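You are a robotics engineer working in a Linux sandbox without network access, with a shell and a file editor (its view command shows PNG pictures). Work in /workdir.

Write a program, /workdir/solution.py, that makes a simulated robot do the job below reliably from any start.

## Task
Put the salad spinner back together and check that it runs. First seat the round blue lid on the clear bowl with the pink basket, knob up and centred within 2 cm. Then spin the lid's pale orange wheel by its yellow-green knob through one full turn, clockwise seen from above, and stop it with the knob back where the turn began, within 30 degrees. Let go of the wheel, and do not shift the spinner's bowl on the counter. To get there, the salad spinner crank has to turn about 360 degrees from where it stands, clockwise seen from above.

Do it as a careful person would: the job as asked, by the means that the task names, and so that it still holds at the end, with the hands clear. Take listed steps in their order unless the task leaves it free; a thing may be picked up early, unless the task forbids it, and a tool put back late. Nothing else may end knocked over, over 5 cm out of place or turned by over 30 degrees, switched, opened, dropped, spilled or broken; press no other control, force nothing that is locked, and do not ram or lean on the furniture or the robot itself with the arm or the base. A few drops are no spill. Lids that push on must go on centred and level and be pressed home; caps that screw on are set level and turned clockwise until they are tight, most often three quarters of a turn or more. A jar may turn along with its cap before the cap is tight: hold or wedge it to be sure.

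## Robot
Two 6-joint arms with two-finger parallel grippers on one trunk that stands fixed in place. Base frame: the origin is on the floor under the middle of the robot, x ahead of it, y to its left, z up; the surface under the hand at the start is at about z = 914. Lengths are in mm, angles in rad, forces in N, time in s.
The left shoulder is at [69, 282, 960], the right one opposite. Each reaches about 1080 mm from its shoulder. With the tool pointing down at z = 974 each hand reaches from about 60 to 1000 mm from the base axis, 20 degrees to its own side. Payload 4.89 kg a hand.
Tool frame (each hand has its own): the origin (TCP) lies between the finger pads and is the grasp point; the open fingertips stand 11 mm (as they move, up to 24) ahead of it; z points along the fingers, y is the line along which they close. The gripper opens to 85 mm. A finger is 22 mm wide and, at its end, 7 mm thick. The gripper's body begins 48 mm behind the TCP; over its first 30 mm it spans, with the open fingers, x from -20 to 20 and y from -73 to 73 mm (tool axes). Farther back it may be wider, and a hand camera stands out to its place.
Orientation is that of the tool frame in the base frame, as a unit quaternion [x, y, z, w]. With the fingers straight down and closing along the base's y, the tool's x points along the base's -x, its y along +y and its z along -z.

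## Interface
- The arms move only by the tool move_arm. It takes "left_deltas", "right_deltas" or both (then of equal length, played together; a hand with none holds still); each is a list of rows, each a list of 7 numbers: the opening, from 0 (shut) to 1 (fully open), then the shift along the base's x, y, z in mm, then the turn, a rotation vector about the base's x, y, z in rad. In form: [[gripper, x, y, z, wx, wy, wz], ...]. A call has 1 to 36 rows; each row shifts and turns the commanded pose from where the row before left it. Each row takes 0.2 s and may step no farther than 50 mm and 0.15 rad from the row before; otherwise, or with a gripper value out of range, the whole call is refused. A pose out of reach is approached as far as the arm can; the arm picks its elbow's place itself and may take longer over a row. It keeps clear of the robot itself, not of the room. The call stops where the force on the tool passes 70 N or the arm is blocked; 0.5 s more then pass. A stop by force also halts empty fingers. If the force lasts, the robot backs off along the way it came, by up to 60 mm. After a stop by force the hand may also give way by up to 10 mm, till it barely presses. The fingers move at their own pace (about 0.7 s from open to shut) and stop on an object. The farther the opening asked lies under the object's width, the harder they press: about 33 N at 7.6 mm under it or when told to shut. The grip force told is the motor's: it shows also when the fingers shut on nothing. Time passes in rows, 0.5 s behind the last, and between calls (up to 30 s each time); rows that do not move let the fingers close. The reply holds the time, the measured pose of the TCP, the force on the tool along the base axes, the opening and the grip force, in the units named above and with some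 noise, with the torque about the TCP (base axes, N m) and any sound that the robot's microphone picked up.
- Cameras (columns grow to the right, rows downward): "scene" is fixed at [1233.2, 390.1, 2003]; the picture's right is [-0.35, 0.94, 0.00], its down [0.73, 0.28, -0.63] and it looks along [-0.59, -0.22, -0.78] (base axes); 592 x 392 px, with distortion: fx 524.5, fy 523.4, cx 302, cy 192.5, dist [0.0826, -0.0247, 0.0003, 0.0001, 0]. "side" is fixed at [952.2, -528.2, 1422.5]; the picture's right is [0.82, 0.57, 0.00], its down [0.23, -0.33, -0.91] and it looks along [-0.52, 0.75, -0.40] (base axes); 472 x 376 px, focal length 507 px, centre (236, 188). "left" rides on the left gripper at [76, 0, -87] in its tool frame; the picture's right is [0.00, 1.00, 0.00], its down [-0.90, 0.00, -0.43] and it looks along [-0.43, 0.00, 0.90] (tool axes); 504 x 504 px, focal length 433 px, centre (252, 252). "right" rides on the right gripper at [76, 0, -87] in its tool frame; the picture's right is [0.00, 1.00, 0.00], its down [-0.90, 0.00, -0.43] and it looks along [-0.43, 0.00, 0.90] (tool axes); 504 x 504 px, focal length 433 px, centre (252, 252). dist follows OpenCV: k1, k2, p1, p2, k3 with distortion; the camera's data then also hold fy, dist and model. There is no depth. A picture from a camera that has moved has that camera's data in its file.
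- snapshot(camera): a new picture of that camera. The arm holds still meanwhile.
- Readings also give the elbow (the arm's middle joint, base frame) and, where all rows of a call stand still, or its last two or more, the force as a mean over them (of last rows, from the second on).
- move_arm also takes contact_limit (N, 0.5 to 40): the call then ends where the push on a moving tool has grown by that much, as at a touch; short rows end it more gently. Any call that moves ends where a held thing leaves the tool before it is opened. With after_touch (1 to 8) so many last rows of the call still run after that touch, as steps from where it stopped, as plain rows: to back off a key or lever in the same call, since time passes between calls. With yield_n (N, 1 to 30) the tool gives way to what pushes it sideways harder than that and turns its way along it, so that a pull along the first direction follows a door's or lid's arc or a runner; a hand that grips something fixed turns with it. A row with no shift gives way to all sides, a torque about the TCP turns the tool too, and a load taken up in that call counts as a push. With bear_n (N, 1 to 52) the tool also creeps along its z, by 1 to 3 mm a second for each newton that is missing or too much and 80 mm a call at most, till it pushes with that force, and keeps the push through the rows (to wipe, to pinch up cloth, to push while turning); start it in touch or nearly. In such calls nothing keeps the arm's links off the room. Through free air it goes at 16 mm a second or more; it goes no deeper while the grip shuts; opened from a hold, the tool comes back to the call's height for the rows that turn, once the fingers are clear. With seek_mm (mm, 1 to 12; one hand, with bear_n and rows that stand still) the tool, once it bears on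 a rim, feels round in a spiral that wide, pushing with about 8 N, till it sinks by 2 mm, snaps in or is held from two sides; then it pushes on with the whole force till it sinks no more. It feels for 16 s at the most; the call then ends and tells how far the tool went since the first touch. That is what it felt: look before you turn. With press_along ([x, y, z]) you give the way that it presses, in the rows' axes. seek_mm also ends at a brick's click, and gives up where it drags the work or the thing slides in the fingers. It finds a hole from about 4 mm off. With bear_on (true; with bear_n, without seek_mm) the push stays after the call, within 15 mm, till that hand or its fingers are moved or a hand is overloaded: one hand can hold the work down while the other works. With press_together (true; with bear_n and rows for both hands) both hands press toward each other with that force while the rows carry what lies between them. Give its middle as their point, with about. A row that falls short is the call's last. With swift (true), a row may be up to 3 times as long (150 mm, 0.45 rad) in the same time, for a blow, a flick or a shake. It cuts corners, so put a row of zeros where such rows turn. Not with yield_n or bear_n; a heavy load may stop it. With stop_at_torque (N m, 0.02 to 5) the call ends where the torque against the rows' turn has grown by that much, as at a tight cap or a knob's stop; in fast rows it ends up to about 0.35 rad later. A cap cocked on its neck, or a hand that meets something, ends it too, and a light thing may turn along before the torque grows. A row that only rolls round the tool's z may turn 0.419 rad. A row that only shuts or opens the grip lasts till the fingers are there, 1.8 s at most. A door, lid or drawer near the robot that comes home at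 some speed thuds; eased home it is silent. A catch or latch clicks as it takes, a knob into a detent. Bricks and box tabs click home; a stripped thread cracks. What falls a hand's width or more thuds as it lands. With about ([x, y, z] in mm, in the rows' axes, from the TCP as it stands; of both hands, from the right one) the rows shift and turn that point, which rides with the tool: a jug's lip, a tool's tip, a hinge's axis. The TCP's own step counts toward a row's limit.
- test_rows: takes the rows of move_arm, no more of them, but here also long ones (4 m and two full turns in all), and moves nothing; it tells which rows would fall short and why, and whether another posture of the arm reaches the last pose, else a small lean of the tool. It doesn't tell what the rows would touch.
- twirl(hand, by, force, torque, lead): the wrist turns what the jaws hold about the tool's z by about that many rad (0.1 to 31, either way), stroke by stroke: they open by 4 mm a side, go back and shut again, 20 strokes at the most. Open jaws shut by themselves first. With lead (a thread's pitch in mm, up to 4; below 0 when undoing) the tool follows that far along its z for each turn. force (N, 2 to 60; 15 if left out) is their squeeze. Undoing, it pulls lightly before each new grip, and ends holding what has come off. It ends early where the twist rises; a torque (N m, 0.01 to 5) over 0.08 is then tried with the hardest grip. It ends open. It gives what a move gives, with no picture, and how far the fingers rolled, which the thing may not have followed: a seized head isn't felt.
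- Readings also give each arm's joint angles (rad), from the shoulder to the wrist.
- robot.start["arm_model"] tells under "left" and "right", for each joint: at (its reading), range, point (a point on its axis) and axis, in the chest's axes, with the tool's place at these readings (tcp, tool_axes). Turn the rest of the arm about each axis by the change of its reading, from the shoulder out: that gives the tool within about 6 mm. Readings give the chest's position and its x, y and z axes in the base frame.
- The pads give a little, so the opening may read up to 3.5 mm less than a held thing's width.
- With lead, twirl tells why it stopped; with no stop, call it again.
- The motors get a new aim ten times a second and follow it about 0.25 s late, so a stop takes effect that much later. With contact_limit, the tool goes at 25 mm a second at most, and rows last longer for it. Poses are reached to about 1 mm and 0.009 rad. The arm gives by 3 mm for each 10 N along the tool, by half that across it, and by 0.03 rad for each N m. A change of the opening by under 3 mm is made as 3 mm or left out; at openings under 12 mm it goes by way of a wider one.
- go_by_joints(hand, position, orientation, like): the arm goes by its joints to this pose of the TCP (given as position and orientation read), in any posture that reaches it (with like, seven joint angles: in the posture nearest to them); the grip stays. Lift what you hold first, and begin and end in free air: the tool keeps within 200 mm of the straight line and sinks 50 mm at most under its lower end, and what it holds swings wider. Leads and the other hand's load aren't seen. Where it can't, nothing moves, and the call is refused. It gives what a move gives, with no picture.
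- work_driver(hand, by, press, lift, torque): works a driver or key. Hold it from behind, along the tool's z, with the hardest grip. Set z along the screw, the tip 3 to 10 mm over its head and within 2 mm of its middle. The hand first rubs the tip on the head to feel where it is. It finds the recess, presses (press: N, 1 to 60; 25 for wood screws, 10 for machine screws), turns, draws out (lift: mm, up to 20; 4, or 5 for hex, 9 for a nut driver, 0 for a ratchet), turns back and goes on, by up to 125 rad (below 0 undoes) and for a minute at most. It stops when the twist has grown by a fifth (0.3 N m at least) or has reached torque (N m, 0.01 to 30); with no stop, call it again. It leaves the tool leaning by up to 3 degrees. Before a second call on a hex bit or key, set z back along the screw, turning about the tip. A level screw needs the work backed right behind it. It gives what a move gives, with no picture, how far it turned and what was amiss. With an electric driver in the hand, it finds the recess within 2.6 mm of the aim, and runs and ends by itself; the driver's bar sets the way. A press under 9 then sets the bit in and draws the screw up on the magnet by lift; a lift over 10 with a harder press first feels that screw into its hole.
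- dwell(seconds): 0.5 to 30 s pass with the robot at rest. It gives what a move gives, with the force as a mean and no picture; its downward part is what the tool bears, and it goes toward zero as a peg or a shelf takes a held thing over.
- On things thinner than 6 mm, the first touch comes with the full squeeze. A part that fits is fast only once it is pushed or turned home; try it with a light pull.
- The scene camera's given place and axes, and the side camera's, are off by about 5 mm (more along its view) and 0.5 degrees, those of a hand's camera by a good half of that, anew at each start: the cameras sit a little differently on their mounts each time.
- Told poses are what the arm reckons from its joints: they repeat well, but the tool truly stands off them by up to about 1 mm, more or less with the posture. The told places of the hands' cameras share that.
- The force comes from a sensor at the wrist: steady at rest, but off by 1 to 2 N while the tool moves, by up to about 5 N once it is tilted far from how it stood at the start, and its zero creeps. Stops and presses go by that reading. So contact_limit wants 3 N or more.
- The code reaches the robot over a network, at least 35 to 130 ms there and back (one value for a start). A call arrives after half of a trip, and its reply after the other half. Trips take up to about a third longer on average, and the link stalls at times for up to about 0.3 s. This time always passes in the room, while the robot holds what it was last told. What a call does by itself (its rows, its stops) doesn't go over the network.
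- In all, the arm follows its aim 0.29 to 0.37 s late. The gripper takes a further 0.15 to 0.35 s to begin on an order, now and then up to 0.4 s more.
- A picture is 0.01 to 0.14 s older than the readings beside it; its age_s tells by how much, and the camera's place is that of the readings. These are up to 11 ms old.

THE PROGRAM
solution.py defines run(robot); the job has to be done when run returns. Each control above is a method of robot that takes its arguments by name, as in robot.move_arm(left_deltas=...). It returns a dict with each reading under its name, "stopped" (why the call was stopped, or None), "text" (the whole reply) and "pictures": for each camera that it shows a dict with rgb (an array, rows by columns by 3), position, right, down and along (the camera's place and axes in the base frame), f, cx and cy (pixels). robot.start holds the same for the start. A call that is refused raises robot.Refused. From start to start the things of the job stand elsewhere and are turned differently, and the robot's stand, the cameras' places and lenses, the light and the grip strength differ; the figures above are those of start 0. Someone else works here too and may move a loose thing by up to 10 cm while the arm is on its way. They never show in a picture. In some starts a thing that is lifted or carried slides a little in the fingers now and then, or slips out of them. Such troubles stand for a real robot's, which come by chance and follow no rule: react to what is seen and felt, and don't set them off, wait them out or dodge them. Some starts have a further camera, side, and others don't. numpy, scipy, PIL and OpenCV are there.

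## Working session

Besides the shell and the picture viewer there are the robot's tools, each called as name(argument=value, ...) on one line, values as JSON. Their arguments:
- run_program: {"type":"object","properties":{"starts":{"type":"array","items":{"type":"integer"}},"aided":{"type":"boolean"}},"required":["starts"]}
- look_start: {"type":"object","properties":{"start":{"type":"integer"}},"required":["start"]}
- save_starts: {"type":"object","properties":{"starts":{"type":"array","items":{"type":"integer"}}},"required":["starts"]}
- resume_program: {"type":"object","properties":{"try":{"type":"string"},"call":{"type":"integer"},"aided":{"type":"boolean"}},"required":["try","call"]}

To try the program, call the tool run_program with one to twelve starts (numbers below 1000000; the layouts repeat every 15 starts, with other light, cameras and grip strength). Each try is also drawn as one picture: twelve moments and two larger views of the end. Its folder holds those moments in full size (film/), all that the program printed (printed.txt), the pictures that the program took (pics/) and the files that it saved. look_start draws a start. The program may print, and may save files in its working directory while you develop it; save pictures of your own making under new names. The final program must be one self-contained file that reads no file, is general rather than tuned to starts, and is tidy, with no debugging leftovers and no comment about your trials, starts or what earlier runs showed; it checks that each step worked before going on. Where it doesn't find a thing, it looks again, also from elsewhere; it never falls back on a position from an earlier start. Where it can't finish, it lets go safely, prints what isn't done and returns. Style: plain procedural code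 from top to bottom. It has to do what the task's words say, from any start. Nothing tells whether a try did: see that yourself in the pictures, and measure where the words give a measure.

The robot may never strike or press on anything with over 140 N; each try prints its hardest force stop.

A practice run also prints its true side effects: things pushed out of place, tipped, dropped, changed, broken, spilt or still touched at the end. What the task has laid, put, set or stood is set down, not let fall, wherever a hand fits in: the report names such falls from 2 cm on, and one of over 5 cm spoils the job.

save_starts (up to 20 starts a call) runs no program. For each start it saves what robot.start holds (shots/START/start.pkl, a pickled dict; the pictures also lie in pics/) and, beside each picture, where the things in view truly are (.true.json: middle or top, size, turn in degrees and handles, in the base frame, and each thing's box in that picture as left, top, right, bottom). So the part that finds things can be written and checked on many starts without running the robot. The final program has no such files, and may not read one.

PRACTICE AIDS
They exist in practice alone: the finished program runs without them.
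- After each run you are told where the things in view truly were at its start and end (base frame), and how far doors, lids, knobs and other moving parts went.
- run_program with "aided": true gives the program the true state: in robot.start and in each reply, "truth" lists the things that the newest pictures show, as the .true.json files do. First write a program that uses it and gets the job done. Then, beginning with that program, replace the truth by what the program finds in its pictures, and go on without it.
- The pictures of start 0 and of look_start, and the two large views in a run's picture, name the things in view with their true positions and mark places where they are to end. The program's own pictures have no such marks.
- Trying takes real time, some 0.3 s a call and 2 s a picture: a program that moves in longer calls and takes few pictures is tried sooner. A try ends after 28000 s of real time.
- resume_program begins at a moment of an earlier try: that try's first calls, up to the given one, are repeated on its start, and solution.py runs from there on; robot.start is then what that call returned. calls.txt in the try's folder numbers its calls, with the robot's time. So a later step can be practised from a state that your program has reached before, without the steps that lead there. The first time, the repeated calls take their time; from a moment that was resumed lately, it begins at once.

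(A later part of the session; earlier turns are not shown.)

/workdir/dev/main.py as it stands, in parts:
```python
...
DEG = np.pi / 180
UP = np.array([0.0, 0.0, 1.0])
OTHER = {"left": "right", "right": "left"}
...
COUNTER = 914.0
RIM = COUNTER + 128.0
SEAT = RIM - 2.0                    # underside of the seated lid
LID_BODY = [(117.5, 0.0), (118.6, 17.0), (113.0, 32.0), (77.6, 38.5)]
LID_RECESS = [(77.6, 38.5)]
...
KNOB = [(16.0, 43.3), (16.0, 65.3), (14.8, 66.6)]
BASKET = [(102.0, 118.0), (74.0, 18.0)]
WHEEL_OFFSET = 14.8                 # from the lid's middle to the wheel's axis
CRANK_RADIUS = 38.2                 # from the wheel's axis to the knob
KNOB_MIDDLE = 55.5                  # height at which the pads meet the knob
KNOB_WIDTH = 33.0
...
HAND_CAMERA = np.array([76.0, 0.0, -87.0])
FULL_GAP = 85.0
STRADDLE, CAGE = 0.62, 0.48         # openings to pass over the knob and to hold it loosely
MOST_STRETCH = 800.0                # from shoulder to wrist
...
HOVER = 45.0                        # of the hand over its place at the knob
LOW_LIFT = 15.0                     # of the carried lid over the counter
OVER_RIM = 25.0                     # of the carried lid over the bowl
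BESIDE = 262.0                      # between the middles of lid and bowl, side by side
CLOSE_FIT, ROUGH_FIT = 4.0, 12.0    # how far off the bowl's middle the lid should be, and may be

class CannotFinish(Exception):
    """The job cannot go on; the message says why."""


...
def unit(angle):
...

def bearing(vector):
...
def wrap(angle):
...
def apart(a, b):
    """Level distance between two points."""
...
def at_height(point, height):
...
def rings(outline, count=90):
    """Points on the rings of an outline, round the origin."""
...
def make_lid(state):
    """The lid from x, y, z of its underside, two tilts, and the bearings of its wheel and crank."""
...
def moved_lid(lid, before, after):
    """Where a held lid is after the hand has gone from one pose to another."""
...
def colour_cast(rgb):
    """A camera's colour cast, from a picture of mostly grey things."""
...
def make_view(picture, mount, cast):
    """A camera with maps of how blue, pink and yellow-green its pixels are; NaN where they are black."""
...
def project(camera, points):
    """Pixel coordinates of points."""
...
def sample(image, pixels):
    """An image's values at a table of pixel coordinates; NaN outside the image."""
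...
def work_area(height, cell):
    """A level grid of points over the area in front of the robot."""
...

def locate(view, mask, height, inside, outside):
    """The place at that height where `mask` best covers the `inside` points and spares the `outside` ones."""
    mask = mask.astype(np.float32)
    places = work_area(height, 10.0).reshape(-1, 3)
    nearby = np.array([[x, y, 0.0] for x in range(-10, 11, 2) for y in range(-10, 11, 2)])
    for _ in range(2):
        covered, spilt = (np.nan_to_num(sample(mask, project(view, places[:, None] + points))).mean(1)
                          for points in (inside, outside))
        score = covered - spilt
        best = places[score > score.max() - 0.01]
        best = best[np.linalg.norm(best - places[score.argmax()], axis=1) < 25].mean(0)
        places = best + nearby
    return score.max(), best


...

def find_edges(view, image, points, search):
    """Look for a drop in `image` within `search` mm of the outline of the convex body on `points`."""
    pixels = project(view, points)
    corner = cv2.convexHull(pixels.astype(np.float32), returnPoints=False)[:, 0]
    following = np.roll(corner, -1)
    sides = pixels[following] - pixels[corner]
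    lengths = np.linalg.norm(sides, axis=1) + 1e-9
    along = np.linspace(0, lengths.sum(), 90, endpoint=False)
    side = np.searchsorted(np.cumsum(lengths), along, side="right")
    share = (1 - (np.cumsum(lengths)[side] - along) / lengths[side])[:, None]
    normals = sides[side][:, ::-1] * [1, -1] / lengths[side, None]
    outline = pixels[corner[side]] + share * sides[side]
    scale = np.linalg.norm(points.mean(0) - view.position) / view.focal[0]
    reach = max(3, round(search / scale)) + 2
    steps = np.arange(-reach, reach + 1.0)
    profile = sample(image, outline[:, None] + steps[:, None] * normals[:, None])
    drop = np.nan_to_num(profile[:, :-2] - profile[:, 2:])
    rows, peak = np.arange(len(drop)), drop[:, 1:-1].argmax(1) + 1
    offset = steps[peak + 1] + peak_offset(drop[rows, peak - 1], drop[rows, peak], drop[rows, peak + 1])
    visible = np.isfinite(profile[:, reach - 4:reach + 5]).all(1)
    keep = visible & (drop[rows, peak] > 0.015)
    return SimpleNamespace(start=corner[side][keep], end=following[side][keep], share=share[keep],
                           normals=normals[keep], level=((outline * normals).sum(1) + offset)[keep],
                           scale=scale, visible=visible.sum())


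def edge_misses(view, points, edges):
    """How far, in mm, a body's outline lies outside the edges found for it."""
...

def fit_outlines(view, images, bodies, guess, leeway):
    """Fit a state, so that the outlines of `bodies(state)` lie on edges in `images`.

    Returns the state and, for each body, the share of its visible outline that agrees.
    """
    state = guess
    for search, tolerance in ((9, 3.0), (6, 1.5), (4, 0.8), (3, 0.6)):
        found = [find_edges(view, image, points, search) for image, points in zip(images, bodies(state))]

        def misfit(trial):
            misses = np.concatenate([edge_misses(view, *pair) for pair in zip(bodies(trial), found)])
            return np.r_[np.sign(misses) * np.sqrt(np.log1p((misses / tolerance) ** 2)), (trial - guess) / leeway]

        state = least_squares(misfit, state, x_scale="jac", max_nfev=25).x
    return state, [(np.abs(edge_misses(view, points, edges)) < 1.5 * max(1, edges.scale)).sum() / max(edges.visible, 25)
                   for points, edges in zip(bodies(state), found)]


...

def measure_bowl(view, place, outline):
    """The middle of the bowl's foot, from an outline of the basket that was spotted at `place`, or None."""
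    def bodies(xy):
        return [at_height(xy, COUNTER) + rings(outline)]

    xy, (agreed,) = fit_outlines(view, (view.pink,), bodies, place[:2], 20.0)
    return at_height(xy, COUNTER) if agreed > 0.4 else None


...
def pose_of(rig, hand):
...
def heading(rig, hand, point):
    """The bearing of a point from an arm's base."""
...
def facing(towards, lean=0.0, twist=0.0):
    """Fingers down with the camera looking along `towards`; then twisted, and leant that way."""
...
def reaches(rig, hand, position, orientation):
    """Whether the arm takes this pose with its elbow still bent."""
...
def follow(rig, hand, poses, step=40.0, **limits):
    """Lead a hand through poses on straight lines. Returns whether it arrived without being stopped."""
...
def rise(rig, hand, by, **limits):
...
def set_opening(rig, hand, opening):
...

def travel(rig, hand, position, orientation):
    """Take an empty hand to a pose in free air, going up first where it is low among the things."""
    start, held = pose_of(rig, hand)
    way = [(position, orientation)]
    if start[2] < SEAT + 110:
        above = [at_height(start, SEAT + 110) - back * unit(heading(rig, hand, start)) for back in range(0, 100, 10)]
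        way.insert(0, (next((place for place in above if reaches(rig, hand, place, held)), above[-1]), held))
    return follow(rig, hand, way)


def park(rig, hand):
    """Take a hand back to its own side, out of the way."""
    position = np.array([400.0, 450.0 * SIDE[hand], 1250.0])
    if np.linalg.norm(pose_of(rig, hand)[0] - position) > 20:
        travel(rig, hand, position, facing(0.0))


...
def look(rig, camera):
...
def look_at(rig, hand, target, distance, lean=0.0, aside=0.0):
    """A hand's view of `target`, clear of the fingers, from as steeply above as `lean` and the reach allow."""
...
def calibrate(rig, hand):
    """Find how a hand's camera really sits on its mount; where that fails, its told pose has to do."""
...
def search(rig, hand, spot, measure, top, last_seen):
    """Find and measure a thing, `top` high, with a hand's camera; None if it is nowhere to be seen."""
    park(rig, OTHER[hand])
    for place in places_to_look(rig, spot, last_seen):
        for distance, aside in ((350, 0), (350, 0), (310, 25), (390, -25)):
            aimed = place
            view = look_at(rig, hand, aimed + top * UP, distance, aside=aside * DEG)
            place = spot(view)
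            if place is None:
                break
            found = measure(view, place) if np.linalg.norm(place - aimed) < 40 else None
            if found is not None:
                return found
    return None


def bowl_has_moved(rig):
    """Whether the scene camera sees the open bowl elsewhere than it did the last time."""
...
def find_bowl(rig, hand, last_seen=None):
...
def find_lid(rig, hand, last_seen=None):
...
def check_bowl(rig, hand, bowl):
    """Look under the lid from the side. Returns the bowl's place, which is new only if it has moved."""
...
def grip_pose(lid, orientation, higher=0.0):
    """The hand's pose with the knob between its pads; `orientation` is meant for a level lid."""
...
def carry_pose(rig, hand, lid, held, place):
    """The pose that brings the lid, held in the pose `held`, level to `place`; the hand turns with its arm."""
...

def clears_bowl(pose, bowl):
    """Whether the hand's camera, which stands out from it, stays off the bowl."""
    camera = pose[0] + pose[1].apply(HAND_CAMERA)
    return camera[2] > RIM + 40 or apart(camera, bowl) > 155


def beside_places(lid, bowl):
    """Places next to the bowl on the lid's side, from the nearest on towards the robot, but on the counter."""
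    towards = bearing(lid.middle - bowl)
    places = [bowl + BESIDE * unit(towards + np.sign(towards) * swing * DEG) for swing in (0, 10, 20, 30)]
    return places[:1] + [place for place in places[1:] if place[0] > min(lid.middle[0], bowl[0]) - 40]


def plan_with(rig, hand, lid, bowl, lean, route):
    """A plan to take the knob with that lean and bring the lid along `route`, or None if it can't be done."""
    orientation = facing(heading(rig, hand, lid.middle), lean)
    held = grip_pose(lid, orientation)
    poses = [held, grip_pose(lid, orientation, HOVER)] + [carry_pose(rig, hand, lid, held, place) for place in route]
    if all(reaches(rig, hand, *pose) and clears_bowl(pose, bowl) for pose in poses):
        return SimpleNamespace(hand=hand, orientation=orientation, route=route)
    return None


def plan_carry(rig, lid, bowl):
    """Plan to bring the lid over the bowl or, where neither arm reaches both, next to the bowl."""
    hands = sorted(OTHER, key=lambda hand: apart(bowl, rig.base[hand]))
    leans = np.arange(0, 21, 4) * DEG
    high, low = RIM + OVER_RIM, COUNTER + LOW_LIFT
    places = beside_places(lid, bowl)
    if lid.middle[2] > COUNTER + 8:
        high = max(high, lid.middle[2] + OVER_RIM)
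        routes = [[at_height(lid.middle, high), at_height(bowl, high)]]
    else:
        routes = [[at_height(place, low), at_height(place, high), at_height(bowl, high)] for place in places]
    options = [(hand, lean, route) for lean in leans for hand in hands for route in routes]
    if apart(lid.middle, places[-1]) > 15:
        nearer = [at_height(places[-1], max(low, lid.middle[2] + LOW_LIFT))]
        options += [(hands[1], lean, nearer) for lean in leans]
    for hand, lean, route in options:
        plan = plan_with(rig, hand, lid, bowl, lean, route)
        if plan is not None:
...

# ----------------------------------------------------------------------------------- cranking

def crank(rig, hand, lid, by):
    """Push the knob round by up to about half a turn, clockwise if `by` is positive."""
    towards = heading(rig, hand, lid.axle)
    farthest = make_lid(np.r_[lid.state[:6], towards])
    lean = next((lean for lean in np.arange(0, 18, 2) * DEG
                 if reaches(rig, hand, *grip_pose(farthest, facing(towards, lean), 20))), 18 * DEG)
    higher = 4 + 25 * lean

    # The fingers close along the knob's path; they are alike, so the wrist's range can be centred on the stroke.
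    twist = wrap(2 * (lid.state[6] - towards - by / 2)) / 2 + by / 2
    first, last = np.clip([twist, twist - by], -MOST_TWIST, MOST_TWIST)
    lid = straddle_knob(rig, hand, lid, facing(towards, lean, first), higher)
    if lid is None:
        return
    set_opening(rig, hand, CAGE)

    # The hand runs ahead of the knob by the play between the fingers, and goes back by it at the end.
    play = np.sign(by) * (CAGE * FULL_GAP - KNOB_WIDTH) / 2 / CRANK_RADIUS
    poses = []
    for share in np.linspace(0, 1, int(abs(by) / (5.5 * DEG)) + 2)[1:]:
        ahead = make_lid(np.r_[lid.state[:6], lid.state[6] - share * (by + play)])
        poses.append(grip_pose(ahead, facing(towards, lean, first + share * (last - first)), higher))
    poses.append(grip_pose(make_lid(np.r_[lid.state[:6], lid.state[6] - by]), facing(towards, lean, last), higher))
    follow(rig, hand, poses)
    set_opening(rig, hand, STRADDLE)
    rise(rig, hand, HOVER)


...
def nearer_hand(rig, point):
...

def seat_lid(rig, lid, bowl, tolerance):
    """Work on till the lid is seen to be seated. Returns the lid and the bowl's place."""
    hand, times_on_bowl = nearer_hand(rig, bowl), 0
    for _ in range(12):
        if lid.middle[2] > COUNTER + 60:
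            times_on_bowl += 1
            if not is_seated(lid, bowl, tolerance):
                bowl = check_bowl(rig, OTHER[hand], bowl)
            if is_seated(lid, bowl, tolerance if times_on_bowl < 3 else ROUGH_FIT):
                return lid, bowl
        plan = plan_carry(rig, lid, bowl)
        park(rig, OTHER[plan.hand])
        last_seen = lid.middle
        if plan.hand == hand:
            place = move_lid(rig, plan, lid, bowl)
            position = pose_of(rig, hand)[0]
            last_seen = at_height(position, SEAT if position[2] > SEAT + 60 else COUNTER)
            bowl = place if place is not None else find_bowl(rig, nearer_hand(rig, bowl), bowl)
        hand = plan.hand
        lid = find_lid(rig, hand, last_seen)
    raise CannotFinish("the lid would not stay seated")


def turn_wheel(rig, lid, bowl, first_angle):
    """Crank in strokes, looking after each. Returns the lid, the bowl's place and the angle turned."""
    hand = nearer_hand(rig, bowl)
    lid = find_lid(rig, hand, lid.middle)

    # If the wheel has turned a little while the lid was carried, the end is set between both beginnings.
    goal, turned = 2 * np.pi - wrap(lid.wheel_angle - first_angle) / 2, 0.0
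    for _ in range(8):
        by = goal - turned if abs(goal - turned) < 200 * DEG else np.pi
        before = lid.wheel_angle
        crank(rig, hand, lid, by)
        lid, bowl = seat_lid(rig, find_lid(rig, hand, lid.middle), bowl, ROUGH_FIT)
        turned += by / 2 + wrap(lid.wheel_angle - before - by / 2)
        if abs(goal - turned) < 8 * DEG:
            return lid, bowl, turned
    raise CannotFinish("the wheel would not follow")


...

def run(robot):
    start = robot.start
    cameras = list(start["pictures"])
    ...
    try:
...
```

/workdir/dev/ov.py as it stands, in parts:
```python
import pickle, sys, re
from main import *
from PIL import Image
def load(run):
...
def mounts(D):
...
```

View /workdir/dev/ov.png

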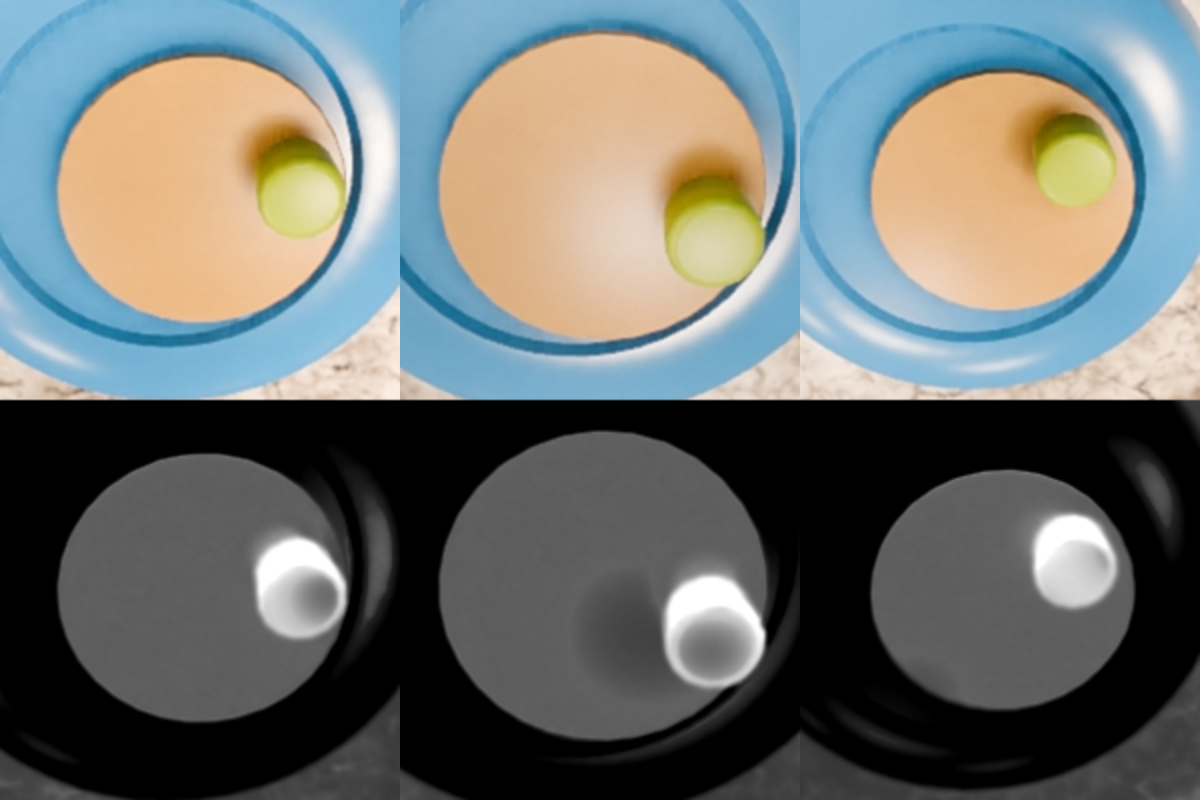

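```bash
cd /workdir; cp dev/main.py dev/main_v1.py; python3 - <<'EOF'
s=open('dev/main.py').read()

a=s.index('def locate('); b=s.index('def find_edges')
s=s[:a]+'''def nearby(place, reach, cell):
    """A level grid of places round one place."""
    steps = np.arange(-reach, reach + 1, cell)
    return place + np.array([[x, y, 0.0] for x in steps for y in steps])


def locate(view, mask, places, inside, outside):
    """The score and the place at which `mask` best covers the `inside` points and spares the `outside` ones."""
    mask = mask.astype(np.float32)
    for _ in range(2):
        covered, spilt = (np.nan_to_num(sample(mask, project(view, places[:, None] + points))).mean(1)
                          for points in (inside, outside))
        score = covered - spilt
        best = places[score > score.max() - 0.01]
        best = best[np.linalg.norm(best - places[score.argmax()], axis=1) < 25].mean(0)
        places = nearby(best, 10, 2)
    return score.max(), best


def spot_lid(view):
    """Rough place and tilts of the lid, on the counter, on the bowl or leaning against it; or None."""
    inside, outside = rings([(86, 37), (108, 32)], 24), rings([(30, 42), (128, 15), (134, 0), (124, 34)], 24)
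    found = []
    for height in (COUNTER, SEAT):
        score, place = locate(view, view.blue > 0.07, work_area(height, 10.0).reshape(-1, 3), inside, outside)
        found.append((score + 0.05, np.r_[place, 0.0, 0.0]))
    between = (found[0][1][:3] + found[1][1][:3]) / 2
    for slope, towards in itertools.product((35 * DEG, 50 * DEG), np.arange(0, 360, 20) * DEG):
        tilt = Rotation.from_rotvec(slope * unit(towards))
        places = nearby(at_height(between, COUNTER + LID_RADIUS * np.sin(slope)), 80, 10)
        score, place = locate(view, view.blue > 0.07, places, tilt.apply(inside), tilt.apply(outside))
        found.append((score, np.r_[place, tilt.as_rotvec()[:2]]))
    score, pose = max(found, key=lambda entry: entry[0])
    return pose if score > 0.4 else None


def spot_bowl(view):
    """Rough middle of the bowl's foot, or None."""
    inside, outside = rings([(98, 116), (85, 70), (68, 25)], 24), rings([(116, 120), (108, 70)], 24)
    score, place = locate(view, view.pink > 0.07, work_area(COUNTER, 10.0).reshape(-1, 3), inside, outside)
    return place if score > 0.2 else None


'''+s[b:]

a=s.index('def fit_outlines('); b=s.index('def measure_bowl')
s=s[:a]+'''def fit_outlines(view, images, bodies, guess, leeway, passes=FINE):
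    """Fit a state, so that the outlines of `bodies(state)` lie on edges in `images`.

    Returns the state and, for each body, the share of its visible outline that agrees.
    """
    state = guess
    for search, tolerance in passes:
        found = [find_edges(view, image, points, search) for image, points in zip(images, bodies(state))]

        def misfit(trial):
            misses = np.concatenate([edge_misses(view, *pair) for pair in zip(bodies(trial), found)])
            return np.r_[np.sign(misses) * np.sqrt(np.log1p((misses / tolerance) ** 2)), (trial - guess) / leeway]

        state = least_squares(misfit, state, x_scale="jac", max_nfev=25).x
    return state, [(np.abs(edge_misses(view, points, edges)) < 1.5 * max(1, edges.scale)).sum() / max(edges.visible, 25)
                   for points, edges in zip(bodies(state), found)]


def fit_lid_parts(view, names, guess, height_leeway, tilt_leeway, passes=FINE):
    """Fit the lid's state by the outlines of the parts named."""
    def bodies(state):
        lid = make_lid(state)
        origins = {"body": lid.middle, "recess": lid.middle, "wheel": lid.axle, "knob": lid.knob}
        return [origins[name] + lid.tilt.apply(rings(LID_PARTS[name])) for name in names]

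    images = {"body": view.blue, "recess": view.blue, "wheel": -view.blue, "knob": view.green}
    leeway = np.array([20, 20, height_leeway, tilt_leeway, tilt_leeway, 0.3, 0.3])
    return fit_outlines(view, [images[name] for name in names], bodies, guess, leeway, passes)


def fit_lid(view, guess, height_leeway=3.0, tilt_leeway=2 * DEG):
    """The lid near a guessed state, or None where the picture doesn't bear it out."""
    # From close by, the body's far edge is seen at a grazing angle, where its sheen hides the blue.
    names = ["knob", "wheel", "recess"] + ["body"] * (np.linalg.norm(view.position - guess[:3]) > 280).item()
    state, (knob, wheel, *blue) = fit_lid_parts(view, names, guess, height_leeway, tilt_leeway)
    return make_lid(state) if knob > 0.3 and wheel > 0.55 and max(blue) > 0.45 else None


def best_bearing(view, image, middle, tilt, radius, disc):
    """The bearing from `middle` at which a disc of points, `radius` away, finds the most in `image`."""
    angles = np.arange(0, 360, 4) * DEG
    places = middle + radius * tilt.apply([unit(angle) for angle in angles])
    return angles[np.nan_to_num(sample(image, project(view, places[:, None] + tilt.apply(disc)))).mean(1).argmax()]


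def measure_lid(view, pose):
    """The lid that was spotted in `pose`, worked out from its rim inwards to its knob; or None."""
    state, _ = fit_lid_parts(view, ["body"], np.r_[pose, 0.0, 0.0], 10, 3 * DEG, COARSE)
    lid = make_lid(state)
    state[5] = best_bearing(view, -np.clip(view.blue, -0.05, 0.1), lid.middle, lid.tilt, WHEEL_OFFSET,
                            rings([(48, 41), (55, 41)], 36))
    state, _ = fit_lid_parts(view, ["body", "wheel"], state, 30, 15 * DEG, COARSE)
    lid = make_lid(state)
    state[6] = best_bearing(view, np.clip(view.green, 0, 0.08), lid.axle, lid.tilt, CRANK_RADIUS,
                            rings([(5, 66), (13, 66), (13, 46)], 12))
    lid = fit_lid(view, state, 30, 15 * DEG)
    if lid is not None and lid.tilt.magnitude() < 5 * DEG:
        for height, tilt_leeway in ((COUNTER, 0.02 * DEG), (SEAT, 0.5 * DEG)):
            if abs(lid.middle[2] - height) < 8:
                return fit_lid(view, np.r_[lid.middle[:2], height, 0, 0, lid.state[5:]], 0.2, tilt_leeway)
    return lid


'''+s[b:]

a=s.index('LID_BODY ='); b=s.index('BASKET =')
s=s[:a]+'''LID_RADIUS, BOWL_RADIUS = 118.0, 113.0
LID_PARTS = {"body": [(117.5, 0.0), (118.6, 17.0), (113.0, 32.0), (77.6, 38.5)],
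             "recess": [(77.6, 38.5)],
             "wheel": [(58.0, 36.6), (58.0, 41.7)],
             "knob": [(16.0, 43.3), (16.0, 65.3), (14.8, 66.6)]}
'''+s[b:]
s=s.replace('''

class CannotFinish''','''
# Passes of an outline fit: how far from the outline edges are sought, and how closely they should lie on it.
COARSE = ((20, 7.0), (13, 4.0), (9, 2.0))
FINE = ((9, 3.0), (6, 1.5), (4, 0.8), (3, 0.6))


class CannotFinish''')
s=s.replace('''            view = look_at(rig, hand, aimed + top * UP, distance, aside=aside * DEG)''','''            view = look_at(rig, hand, aimed + top * UP, distance, aside=aside * DEG)''')
s=s.replace("            aimed = place\n","            aimed = place[:3]\n").replace("np.linalg.norm(place - aimed) < 40","np.linalg.norm(place[:3] - aimed) < 40")
open('dev/main.py','w').write(s)
EOF
cd dev; cat > t_wide.py <<'EOF'
import pickle, glob, os, main, time
from ov import *
from multiprocessing import Pool
np.set_printoptions(precision=1,suppress=True,linewidth=170)
def one(path):
    out=[]
    run=os.path.basename(path); D,log=load(run)
    if not os.path.exists(path+'/mounts.pkl'): pickle.dump(mounts(D),open(path+'/mounts.pkl','wb'))
    M=pickle.load(open(path+'/mounts.pkl','rb'))
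    for n,c,p,t in D['shots']:
        T={x['name']:x for x in t}
        if 'salad spinner crank' not in T or 'salad spinner lid' not in T: continue
        l=T['salad spinner lid']; C=np.array(l['centre'])
        v=make_view(p,*M.get(c,(np.zeros(6),colour_cast(D['start']['pictures'][c]['rgb']))))
        if c in M and (np.abs(project(v,C)-[252,200]).max()>110 or np.linalg.norm(v.position-C)<280): continue
        t0=time.time(); sp=spot_lid(v)
        if sp is None: out.append((run,n,c,l['tilt'],'nospot',None)); continue
        if c not in M: out.append((run,n,c,l['tilt'],'spot',np.r_[sp[:3]+[0,0,17]-C,np.hypot(*sp[3:])/DEG-l['tilt']])); continue
        lid=measure_lid(v,sp)
        if lid is None: out.append((run,n,c,l['tilt'],'nofit',np.r_[sp[:3]+[0,0,17]-C,sp[3:]/DEG])); continue
        out.append((run,n,c,l['tilt'],'fit',np.r_[lid.middle+lid.tilt.apply(17*UP)-C,lid.tilt.magnitude()/DEG-l['tilt'],wrap(lid.wheel_angle-(146.7+T['salad spinner crank']['now'])*DEG)/DEG,time.time()-t0]))
    return out
if __name__=='__main__':
    paths=[p for pat in sys.argv[1:] for p in sorted(glob.glob('../runs/'+pat))]
    R=[r for o in Pool(4).map(one,paths) for r in o]
    for r in R:
        if r[4] in('nospot','nofit') or r[3]>8 or (r[4]=='fit' and np.abs(r[5][:5]).max()>3.5) or (r[4]=='spot' and np.abs(r[5]).max()>30): print(*r)
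    F=np.array([r[5] for r in R if r[4]=='fit' and r[3]<8]); print(len(R),len(F),F.mean(0),F.std(0))
EOF
sed -i 's/^from main import \*/from main import *\ndef lid_bodies(state):\n    lid=make_lid(state); return [o+lid.tilt.apply(rings(LID_PARTS[n])) for o,n in((lid.middle,"body"),(lid.middle,"recess"),(lid.axle,"wheel"),(lid.knob,"knob"))]/' ov.py; nproc; export OMP_NUM_THREADS=1; time python3 t_wide.py '01[346]_*'
```

```text
2
013_start0 36 scene 0 spot [ 84.5  47.5 126.    0. ]
013_start0 41 scene 0 spot [ 85.  49. 126.   0.]
013_start0 57 scene 0 spot [ 73.3  48.3 111.    0. ]
013_start0 62 scene 3 spot [ 73.   44.5 114.   -3. ]
013_start0 68 right 2 nofit [-27. -46. -17.   0.   0.]
014_start1 76 scene 0 spot [ 51.7  81.7 112.    0. ]
014_start1 103 scene 0 spot [19.3  7.3 52.7 35. ]
014_start1 108 scene 1 spot [19.8  7.2 54.7 34. ]
014_start1 114 right 1 nofit [-33. -36. -19.   0.   0.]
014_start12 105 left 4 fit [ 7.4 -3.9 -1.1  1.4 -0.2  1.2]
014_start12 112 right 4 nofit [-36. -23.  -2.   0.   0.]
014_start12 133 right 0 nofit [-42.3 -34.7 -18.    0.    0. ]
014_start13 68 right 4 nofit [ 30.8  80.7 -74.3 -17.5  30.3]
014_start24 61 scene 0 spot [ -2.6 -19.5  53.7  35. ]
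014_start3 80 scene 0 spot [  6.  -12.2  52.7  35. ]
014_start3 85 scene 1 spot [ -2.8 -21.2  55.7  34. ]
014_start3 108 scene 0 spot [  6.8 -13.6  52.7  35. ]
014_start3 113 scene 1 spot [  8.  -15.2  55.7  34. ]
014_start3 119 right 1 nofit [-44.5 -29.5 -17.    0.    0. ]
014_start9 76 scene 0 spot [  0.  33. -15.   0.]
016_start5010 59 right 0 fit [-9.2 -6.4 -0.3  0.  -0.8  1.7]
016_start5011 25 scene 0 spot [ 33.5 172.  126.    0. ]
016_start5011 48 left 34 fit [-0.6  1.7 -0.7 -0.2 -2.6  1.6]
016_start5011 51 left 34 fit [-0.7  1.9 -1.  -0.  -1.2  1.9]
016_start5011 54 scene 34 spot [-1.5 36.1 32.4 16. ]
016_start5011 56 side 34 spot [29.9 11.3  9.7  1. ]
016_start5011 59 right 34 fit [-2.4  3.2 -2.4 -0.1 -1.5  2.2]
016_start5026 48 left 35 fit [-0.2  0.6 -0.4 -0.3 -1.6  1.6]
016_start5026 51 left 35 fit [-0.1  0.4 -0.  -0.2 -0.2  2. ]
016_start5026 54 scene 35 spot [13.1  5.6  8.7  0. ]
016_start5026 56 side 35 spot [ 7.3 36.5  8.7  0. ]
016_start5026 59 right 35 fit [-10.   -6.6   0.2  -0.3  -1.    1.8]
016_start5040 48 left 37 fit [ 0.2  2.2 -0.8  0.   0.1  1.8]
016_start5040 51 left 37 fit [ 0.3  2.2 -0.5  0.2  0.1  1.7]
016_start5040 54 scene 37 spot [ 2.3  6.   4.7 -2. ]
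016_start5040 56 side 37 nospot None
016_start5040 59 right 37 fit [-2.3 -1.1  0.3  0.2  0.8  1.8]
016_start5041 54 scene 0 spot [-35.3 -13.2 -37.6  50. ]
016_start5041 59 right 0 fit [-0.3 -4.8 -2.7  0.4  0.3  2. ]
016_start5056 54 scene 0 spot [-42.9  -7.  -37.6  50. ]
182 102 [-0.3  0.2 -0.4  0.1 -0.3  1.7] [1.3 1.1 0.5 0.3 1.  0.5]
real	1m39.036s
user	2m55.440s
sys	0m12.967s
```

```bash
cd /workdir; python3 - <<'EOF'
s=open('dev/main.py').read()
s=s.replace("rings([(30, 42), (128, 15), (134, 0), (124, 34)], 24)","rings([(30, 42), (130, 15), (140, 0), (132, 34)], 24)")
s=s.replace('''    for height in (COUNTER, SEAT):
        score, place = locate(view, view.blue > 0.07, work_area(height, 10.0).reshape(-1, 3), inside, outside)
        found.append((score + 0.05, np.r_[place, 0.0, 0.0]))''','''    for height, likelier in ((COUNTER, 0.08), (SEAT, 0.05)):
        score, place = locate(view, view.blue > 0.07, work_area(height, 10.0).reshape(-1, 3), inside, outside)
        found.append((score + likelier, np.r_[place, 0.0, 0.0]))''')

a=s.index('def travel('); b=s.index('def park(')
s=s[:a]+'''def clear_above(rig, hand, position, orientation):
    """A pose over the given one that is above all of the spinner; nearer the robot if the reach needs it."""
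    over = at_height(position, max(position[2], SEAT + 110))
    places = [over - back * unit(heading(rig, hand, position)) for back in range(0, 100, 5)]
    return next((place for place in places if reaches(rig, hand, place, orientation)), places[-1]), orientation


def travel(rig, hand, position, orientation):
    """Take an empty hand to a pose in free air, over the top of the things."""
    ends = (pose_of(rig, hand), (position, orientation))
    return follow(rig, hand, [clear_above(rig, hand, *end) for end in ends if end[0][2] < SEAT + 110] + [ends[1]])


'''+s[b:]

a=s.index('def clears_bowl('); b=s.index('# ----------------------------------------------------------------------------------- cranking')
s=s[:a]+'''def clears_bowl(pose, bowl):
    """Whether the gripper and its camera stay off the bowl."""
    return all(corner[2] > RIM + 8 or apart(corner, bowl) > BOWL_RADIUS + 12
               for corner in pose[0] + pose[1].apply(HAND_CORNERS))


def on_bowl(lid):
    return lid.middle[2] > RIM - 25


def is_seated(lid, bowl, tolerance):
    return apart(lid.middle, bowl) < tolerance and abs(lid.middle[2] - SEAT) < 5 and lid.tilt.magnitude() < 4 * DEG


def routes_for(lid, bowl):
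    """Routes for the lid's underside: those that end over the bowl, and those that only bring it next to it."""
    low, high = COUNTER + LOW_LIFT, RIM + OVER_RIM
    if on_bowl(lid):
        return [[at_height(place, max(high, lid.middle[2] + LOW_LIFT)) for place in (lid.middle, bowl)]], []

    # Places next to the bowl, from the nearest on towards the robot, but no nearer to the counter's edge.
    towards = bearing(lid.middle - bowl)
    places = [at_height(bowl + BESIDE * unit(towards + np.sign(towards) * swing * DEG), low) for swing in (0, 10, 20, 30)]
    places = places[:1] + [place for place in places[1:] if place[0] > min(lid.middle[0], bowl[0]) - 40]
    if lid.tilt.magnitude() > 10 * DEG:
        return [], [[places[0] + 15 * unit(towards)]]
    lifted = [at_height(lid.middle, low)] if apart(lid.middle, bowl) > BESIDE + 10 else []
    return ([lifted + [place, at_height(place, high), at_height(bowl, high)] for place in places],
            [lifted + [place] for place in places[::-1] if apart(place, lid.middle) > 15])


def plan_carry(rig, lid, bowl):
    """Choose a hand, its way to hold the knob and a route; one to the bowl if there is any."""
    hands = sorted(OTHER, key=lambda hand: apart(bowl, rig.base[hand]))
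    holds = [(lean, 0) for lean in range(0, 21, 4)] + [(0, twist) for twist in (30, -30, 60, -60, 90, -90, 120, -120)]
    for routes in routes_for(lid, bowl):
        for (lean, twist), hand, route in itertools.product(holds, hands, routes):
            orientation = facing(heading(rig, hand, lid.middle), lean * DEG, twist * DEG)
            held = grip_pose(lid, orientation)
            poses = [held, grip_pose(lid, orientation, HOVER)] + [carry_pose(rig, hand, lid, held, place) for place in route]
            if all(reaches(rig, hand, *pose) and clears_bowl(pose, bowl) for pose in poses):
                return SimpleNamespace(hand=hand, orientation=orientation, route=route)
    raise CannotFinish("the arms cannot reach the lid and the bowl")


def straddle_knob(rig, hand, lid, orientation, higher=0.0):
    """Bring the open fingers down round the knob. Returns the lid as last seen, or None if it has moved."""
    set_opening(rig, hand, STRADDLE)
    above = grip_pose(lid, orientation, HOVER)
    travel(rig, hand, *above)
    for _ in range(3):
        lid = fit_lid(look(rig, hand), lid.state)
        if lid is None:
            return None
        above = grip_pose(lid, orientation, HOVER)
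        if np.linalg.norm(above[0] - pose_of(rig, hand)[0]) < 4:
            break
        follow(rig, hand, [above])
    else:
        return None
    follow(rig, hand, [grip_pose(lid, orientation, higher)], step=5, contact_limit=5)
    lid = fit_lid(look(rig, hand), lid.state)
    if lid is not None and np.linalg.norm(grip_pose(lid, orientation, higher)[0] - pose_of(rig, hand)[0]) < 4.5:
        return lid
    follow(rig, hand, [above])
    return None


def holds_knob(rig, hand):
    return rig.opening[hand] == 0 and abs(rig.now[hand + "_finger_gap"] - KNOB_WIDTH) < 5


def carry(rig, hand, lid, place):
    """Carry the held lid to a place, level. Returns it as it is seen there, or None if it has slipped."""
    held = pose_of(rig, hand)
    poses = [carry_pose(rig, hand, lid, held, place)]
    if lid.tilt.magnitude() > 10 * DEG:
        poses.insert(0, (held[0] + lid.tilt.apply(20 * UP), held[1]))
    if not (follow(rig, hand, poses, step=np.clip(np.linalg.norm(place - lid.middle) / 4, 5, 30)) and holds_knob(rig, hand)):
        return None
    lid = fit_lid(look(rig, hand), moved_lid(lid, held, poses[-1]).state, 5, 3 * DEG)
    if lid is None or lid.tilt.magnitude() > 8 * DEG:
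        return None
    slid = grip_pose(lid, poses[-1][1])[0] - pose_of(rig, hand)[0]
    return lid if abs(slid[2]) < 6 else None


def let_go(rig, hand):
    """Lower what the hand holds till it rests, open the fingers and lift them off."""
    if holds_knob(rig, hand):
        rise(rig, hand, COUNTER + KNOB_MIDDLE - pose_of(rig, hand)[0][2], step=3, contact_limit=4)
    set_opening(rig, hand, STRADDLE)
    rise(rig, hand, HOVER)


def move_lid(rig, plan, lid, bowl):
    """Take the lid by its knob and set it down at the route's end, or sooner if anything is amiss.

    Returns the bowl's place, which is checked before the lid goes down on it.
    """
    hand = plan.hand
    park(rig, OTHER[hand])
    lid = straddle_knob(rig, hand, lid, plan.orientation)
    if lid is None:
        return bowl
    set_opening(rig, hand, 0.0)
    for place in plan.route:
        if not holds_knob(rig, hand) or (not on_bowl(lid) and bowl_has_moved(rig)):
            break
        lid = carry(rig, hand, lid, place)
        if lid is None:
            break
    else:
        if apart(place, bowl) < 1:
            bowl = check_bowl(rig, OTHER[hand], bowl)
            for _ in range(3):
                lid = carry(rig, hand, lid, at_height(bowl, RIM + 12))
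                if lid is None or apart(lid.middle, bowl) < 1.5:
                    break
    let_go(rig, hand)
    return bowl


'''+s[b:]

a=s.index('def seat_lid'); b=s.index('def run(robot)')
s=s[:a]+'''def seat_lid(rig, lid, bowl, tolerance):
    """Work on till the lid is seen to be seated. Returns the lid and the bowl's place."""
    hand, times_on_bowl = nearer_hand(rig, bowl), 0
    for attempt in range(14):
        if on_bowl(lid):
            times_on_bowl += 1
            if not is_seated(lid, bowl, tolerance):
                bowl = check_bowl(rig, OTHER[hand], bowl)
            if is_seated(lid, bowl, tolerance if times_on_bowl < 3 else ROUGH_FIT):
                return lid, bowl
        elif attempt:
            bowl = find_bowl(rig, nearer_hand(rig, bowl), bowl)
        plan = plan_carry(rig, lid, bowl)
        hand = plan.hand
        bowl = move_lid(rig, plan, lid, bowl)
        position = pose_of(rig, hand)[0]
        lid = find_lid(rig, hand, at_height(position, SEAT if apart(position, bowl) < 150 else COUNTER))
    raise CannotFinish("the lid would not stay seated")


def turn_wheel(rig, lid, bowl, goal):
    """Crank by `goal`, looking after each stroke. Returns the lid, the bowl's place and the angle turned."""
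    hand, turned = nearer_hand(rig, bowl), 0.0
    for _ in range(8):
        by = goal - turned if abs(goal - turned) < 200 * DEG else np.pi
        before = lid.wheel_angle
        crank(rig, hand, lid, by)
        lid, bowl = seat_lid(rig, find_lid(rig, hand, lid.middle), bowl, ROUGH_FIT)
        turned += by / 2 + wrap(lid.wheel_angle - before - by / 2)
        if abs(goal - turned) < 10 * DEG:
            return lid, bowl, turned
    raise CannotFinish("the wheel would not follow")


def do_job(rig):
    for hand in OTHER:
        park(rig, hand)
    for hand in OTHER:
        calibrate(rig, hand)
    rig.bowl_in_scene = spot_bowl(look(rig, "scene"))
    bowl = find_bowl(rig, "left", rig.bowl_in_scene)
    lid = find_lid(rig, nearer_hand(rig, bowl))
    first_angle = lid.wheel_angle

    lid, bowl = seat_lid(rig, lid, bowl, CLOSE_FIT)
    rig.undone = "the wheel has not made its full turn"

    # The turn begins where the wheel stood; if it was knocked round on the way, it is put back first.
    if abs(wrap(lid.wheel_angle - first_angle)) > 20 * DEG:
        lid, bowl, _ = turn_wheel(rig, lid, bowl, wrap(first_angle - lid.wheel_angle))
    lid, bowl, turned = turn_wheel(rig, lid, bowl, 2 * np.pi + wrap(first_angle - lid.wheel_angle) / 2)
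    print(f"Done: the lid sits {apart(lid.middle, bowl):.1f} mm off the bowl's middle, "
          f"and the wheel has turned {turned / DEG:.0f} degrees clockwise.")


'''+s[b:]
s=s.replace('''FULL_GAP = 85.0
''','''HAND_CORNERS = np.array([[x, y, -48.0] for x in (-20, 20) for y in (-62, 0, 62)]
                        + [[x, y, -60.0] for x in (60, 105) for y in (-25, 25)])
FULL_GAP = 85.0
''')
s=s.replace('''    towards = heading(rig, hand, lid.axle)
    farthest''','''    park(rig, OTHER[hand])
    towards = heading(rig, hand, lid.axle)
    farthest''')
s=s.replace("(CAGE * FULL_GAP - KNOB_WIDTH) / 2 / CRANK_RADIUS","((CAGE * FULL_GAP - KNOB_WIDTH) / 2 + PAD_GIVE) / CRANK_RADIUS")
s=s.replace('''STRADDLE, CAGE''','''PAD_GIVE = 2.0
STRADDLE, CAGE''',1)
open('dev/main.py','w').write(s)
EOF
cd dev; cat > t_spot.py <<'EOF'
import pickle, json, glob
from main import *
from multiprocessing import Pool
np.set_printoptions(precision=0,suppress=True,linewidth=170)
def one(s):
    S=pickle.load(open(f'../shots/{s}/start.pkl','rb')); out=[]
    for c in('scene','side'):
        T={x['name']:x for x in json.load(open(glob.glob(f'../shots/{s}/pics/*{c}.true.json')[0]))['things']}
        p=S['pictures'][c]; v=make_view(p,np.zeros(6),colour_cast(p['rgb']))
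        l=spot_lid(v); b=spot_bowl(v)
        el=None if l is None or 'salad spinner lid' not in T else l[:3]+[0,0,17]-T['salad spinner lid']['centre']
        eb=None if b is None or 'salad spinner' not in T else b+[0,0,64]-T['salad spinner']['centre']
        if el is None or eb is None or np.abs(el).max()>30 or np.abs(eb).max()>30: out.append((s,c,el,eb))
    return out
if __name__=='__main__':
    for o in Pool(2).map(one,range(80)):
        for r in o: print(*r)
EOF
export OMP_NUM_THREADS=1; time python3 t_spot.py
```

```text
4 side [12. 33.  0.] [-1. -5.  0.]
5 scene [ 4. 32.  0.] [-25. -68.   0.]
7 side [-1.  3.  0.] [22. 33.  0.]
8 side [ 4. -2.  0.] [23. 36.  0.]
10 side [-10. -32.   0.] [-15. -18.   0.]
13 side [40.  1.  0.] [12. -4.  0.]
14 scene [ 0. 32.  0.] [-9. 11.  0.]
17 side [-3. -4.  0.] [ 8. 33.  0.]
22 side [8. 8. 0.] [26. 42.  0.]
23 side [-7.  2.  0.] [ 7. 33.  0.]
44 side [4. 2. 0.] [11. 32.  0.]
45 side [-6. -9.  0.] [ 7. 31.  0.]
48 side [ 18. -19.   0.] [ 36. -33.   0.]
56 side [ 31. -13.   0.] [-9.  9.  0.]
59 side [-3. 11.  0.] [ 9. 39.  0.]
61 scene [-5. 13.  0.] [-21.  34.   0.]
63 side [  2. -11.   0.] [-33.  16.   0.]
70 side [-1. -1.  0.] [ 3. 34.  0.]
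77 side [5. 3. 0.] [22. 31.  0.]
79 scene [ 1. -0.  0.] [-9. 30.  0.]
real	1m1.666s
user	1m47.239s
sys	0m11.426s
```

```bash
cd /workdir; python3 - <<'EOF'
s=open('dev/main.py').read()
s=s.replace('''        if not holds_knob(rig, hand) or (not on_bowl(lid) and bowl_has_moved(rig)):
            break
        lid = carry(rig, hand, lid, place)
        if lid is None:
            break
''','''        lid = carry(rig, hand, lid, place)
        if lid is None or (not on_bowl(lid) and bowl_has_moved(rig)):
            break
''')
s=s.replace('''    if not (follow(rig, hand, poses, step=np.clip(np.linalg.norm(place - lid.middle) / 4, 5, 30)) and holds_knob(rig, hand)):
        return None
''','''    step = np.clip(np.linalg.norm(place - lid.middle) / 4, 5, 30)
    if not (holds_knob(rig, hand) and follow(rig, hand, poses, step) and holds_knob(rig, hand)):
        return None
''')
open('dev/main.py','w').write(s)
EOF
cat > dev/droptest.py <<'EOF'

# ---- development: let the lid fall once, part way over the bowl
import os as _os
_n = int(_os.getcwd().split("start")[-1])
_drop = [{0: 165, 1: 140, 2: 115, 3: 85, 4: 200}[(_n - 6000) // 15 % 5]] if 6000 <= _n < 7000 else []
_carry = carry
def carry(rig, hand, lid, place):
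    way = place - lid.middle; way[2] = 0; L = np.linalg.norm(way)
    if _drop and on_bowl(lid) and L > 200:
        d = _drop.pop(); way /= L
        rows = [[0.0 if L - 25 * (i + 1) > d else 0.5, *(25 * way).tolist(), 0, 0, 0] for i in range(int((L - d) / 25) + 2)]
        rig.now = rig.robot.move_arm(**{hand + "_deltas": rows})
        rig.now = rig.robot.move_arm(**{hand + "_deltas": [[0.5, 0, 0, 20, 0, 0, 0], [0, 0, 0, 0, 0, 0, 0], [0, 0, 0, 0, 0, 0, 0]]})
        return None
    return _carry(rig, hand, lid, place)
EOF
cat dev/main.py dev/droptest.py dev/devlog.py > solution.py
cat > dev/brief.sh <<'EOF'
#!/bin/bash
for r in "$@"; do echo "== $r"; grep "None$\|stopped stopped\|plan_carry\|has_moved -> True\|find_lid ->\|check_bowl ->\|find_bowl ->" /workdir/runs/$r/log.txt | grep -v "stopped None\|force on the tool changed" | sed 's/  */ /g; s/\.0\b//g' | cut -c1-${W:-130}; done
EOF
chmod +x dev/brief.sh
```

```text
(no output)
```

run_program(starts=[6000,6018,6039,6047,6073], aided=true)

```text
start 6000: the program ran to its end; ended at 232 s after 171 calls; force stops 0; side effects: none; picture: runs/017_start6000/film.png
truly, at the start (base frame, mm): salad spinner lid middle [596.0, -49.0, 931.0], turned 121.0 degrees; salad spinner middle [582.0, 284.0, 978.0], turned -81.0 degrees; salad spinner crank middle [590.0, -55.0, 956.0], turned to 0.0 degrees (shut 0.0, open 360.0); salad spinner basket middle [582.0, 284.0, 969.0], turned to -0.0 degrees (shut 0.0, open 360.0)
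truly, at the end (base frame, mm): salad spinner lid middle [582.0, 290.0, 1057.0], turned 145.0 degrees; salad spinner middle [582.0, 290.0, 978.0], turned -81.0 degrees; salad spinner crank middle [580.0, 283.0, 1082.0], turned to 364.7 degrees (shut 0.0, open 360.0); salad spinner basket middle [582.0, 290.0, 969.0], turned to 0.3 degrees (shut 0.0, open 360.0); gallon jar middle [722.0, -462.0, 1039.0], turned 0.0 degrees
truly, parts that move: salad spinner crank turns from 0 (shut) to 360 (open) degrees: 0 at the start, -1.7 to 364.7 on the way, 364.7 at the end; salad spinner basket turns from 0 (shut) to 360 (open) degrees: -0 at the start, -0 to 0.3 on the way, 0.3 at the end; oil drawer slides from 0 (shut) to 292 (open) mm: 0 at the start, 0 to 0 on the way, 0 at the end
Done: the lid sits 0.9 mm off the bowl's middle, and the wheel has turned 361 degrees clockwise.

start 6018: the program ran to its end; ended at 224 s after 157 calls; force stops 0; side effects: none; picture: runs/017_start6018/film.png
truly, at the start (base frame, mm): salad spinner lid middle [688.0, -137.0, 931.0], turned -167.0 degrees; salad spinner middle [777.0, 142.0, 978.0], turned 1.0 degrees; salad spinner crank middle [692.0, -144.0, 956.0], turned to 0.0 degrees (shut 0.0, open 360.0); salad spinner basket middle [777.0, 142.0, 969.0], turned to -0.0 degrees (shut 0.0, open 360.0); gallon jar lid middle [822.0, -562.0, 1158.0], turned 0.0 degrees
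truly, at the end (base frame, mm): salad spinner lid middle [778.0, 142.0, 1057.0], turned -144.0 degrees; salad spinner middle [778.0, 142.0, 978.0], turned 1.0 degrees; salad spinner crank middle [785.0, 137.0, 1082.0], turned to 361.0 degrees (shut 0.0, open 360.0); gallon jar lid middle [822.0, -562.0, 1158.0], turned 0.0 degrees
truly, parts that move: salad spinner crank turns from 0 (shut) to 360 (open) degrees: 0 at the start, -3.7 to 361 on the way, 361 at the end; salad spinner basket turns from 0 (shut) to 360 (open) degrees: -0 at the start, -0 to 0.2 on the way, 0.2 at the end; oil drawer slides from 0 (shut) to 292 (open) mm: 0 at the start, 0 to 0 on the way, 0 at the end; utensil top drawer slides from 0 (shut) to 292 (open) mm: 0 at the start, 0 to 0 on the way, 0 at the end
Done: the lid sits 1.0 mm off the bowl's middle, and the wheel has turned 365 degrees clockwise.

start 6039: the program ran to its end; ended at 255 s after 165 calls; force stops 0; side effects: none; picture: runs/017_start6039/film.png
truly, at the start (base frame, mm): salad spinner lid middle [672.0, -273.0, 931.0], turned -86.0 degrees; salad spinner middle [673.0, 213.0, 978.0], turned 172.0 degrees; salad spinner crank middle [680.0, -270.0, 956.0], turned to 0.0 degrees (shut 0.0, open 360.0); gallon jar lid middle [822.0, -562.0, 1158.0], turned 0.0 degrees; gallon jar middle [822.0, -562.0, 1039.0], turned 0.0 degrees; salad spinner basket middle [673.0, 213.0, 969.0], turned to -0.0 degrees (shut 0.0, open 360.0)
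truly, at the end (base frame, mm): salad spinner lid middle [671.0, 220.0, 1057.0], turned -45.0 degrees; salad spinner middle [671.0, 220.0, 978.0], turned 173.0 degrees; salad spinner crank middle [675.0, 228.0, 1082.0], turned to 362.1 degrees (shut 0.0, open 360.0); gallon jar lid middle [822.0, -562.0, 1158.0], turned 0.0 degrees
truly, parts that move: salad spinner crank turns from 0 (shut) to 360 (open) degrees: 0 at the start, -1.2 to 362.1 on the way, 362.1 at the end; salad spinner basket turns from 0 (shut) to 360 (open) degrees: -0 at the start, -0.5 to -0 on the way, -0.3 at the end; oil drawer slides from 0 (shut) to 292 (open) mm: 0 at the start, 0 to 0 on the way, 0 at the end; utensil top drawer slides from 0 (shut) to 292 (open) mm: 0 at the start, 0 to 0 on the way, 0 at the end
Done: the lid sits 0.5 mm off the bowl's middle, and the wheel has turned 361 degrees clockwise.

start 6047: the program ran to its end; ended at 224 s after 157 calls; force stops 0; side effects: none; picture: runs/017_start6047/film.png
truly, at the start (base frame, mm): salad spinner lid middle [685.0, -149.0, 931.0], turned -7.0 degrees; salad spinner middle [721.0, 195.0, 978.0], turned 168.0 degrees; salad spinner crank middle [683.0, -141.0, 956.0], turned to 0.0 degrees (shut 0.0, open 360.0); salad spinner basket middle [721.0, 195.0, 969.0], turned to -0.0 degrees (shut 0.0, open 360.0); gallon jar lid middle [822.0, -512.0, 1158.0], turned 0.0 degrees
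truly, at the end (base frame, mm): salad spinner lid middle [722.0, 196.0, 1056.0], turned 4.0 degrees; salad spinner middle [722.0, 196.0, 978.0], turned 167.0 degrees; salad spinner crank middle [719.0, 204.0, 1081.0], turned to 359.8 degrees (shut 0.0, open 360.0); gallon jar lid middle [822.0, -512.0, 1158.0], turned 0.0 degrees
truly, parts that move: salad spinner crank turns from 0 (shut) to 360 (open) degrees: 0 at the start, 0 to 359.8 on the way, 359.8 at the end; salad spinner basket turns from 0 (shut) to 360 (open) degrees: -0 at the start, -0 to 0.6 on the way, 0.6 at the end; oil drawer slides from 0 (shut) to 292 (open) mm: 0 at the start, 0 to 0 on the way, 0 at the end; utensil top drawer slides from 0 (shut) to 292 (open) mm: 0 at the start, 0 to 0 on the way, 0 at the end
Done: the lid sits 1.2 mm off the bowl's middle, and the wheel has turned 359 degrees clockwise.

start 6073: the program ran to its end; ended at 200 s after 143 calls; force stops 0; side effects: none; picture: runs/017_start6073/film.png
truly, at the start (base frame, mm): salad spinner lid middle [758.0, -154.0, 931.0], turned -112.0 degrees; salad spinner middle [737.0, 180.0, 978.0], turned -143.0 degrees; salad spinner crank middle [766.0, -155.0, 956.0], turned to 0.0 degrees (shut 0.0, open 360.0); gallon jar lid middle [822.0, -512.0, 1158.0], turned 0.0 degrees; gallon jar middle [822.0, -512.0, 1039.0], turned 0.0 degrees
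truly, at the end (base frame, mm): salad spinner lid middle [738.0, 187.0, 1057.0], turned -83.0 degrees; salad spinner middle [738.0, 187.0, 978.0], turned -142.0 degrees; salad spinner crank middle [745.0, 190.0, 1082.0], turned to 360.0 degrees (shut 0.0, open 360.0); gallon jar lid middle [822.0, -512.0, 1158.0], turned 0.0 degrees
truly, parts that move: salad spinner crank turns from 0 (shut) to 360 (open) degrees: 0 at the start, -1.4 to 360 on the way, 360 at the end; salad spinner basket turns from 0 (shut) to 360 (open) degrees: -0 at the start, -0.4 to -0 on the way, -0.3 at the end; oil drawer slides from 0 (shut) to 292 (open) mm: 0 at the start, 0 to 0 on the way, 0 at the end; utensil top drawer slides from 0 (shut) to 292 (open) mm: 0 at the start, 0 to 0 on the way, 0 at the end
Done: the lid sits 0.5 mm off the bowl's middle, and the wheel has turned 361 degrees clockwise.
```

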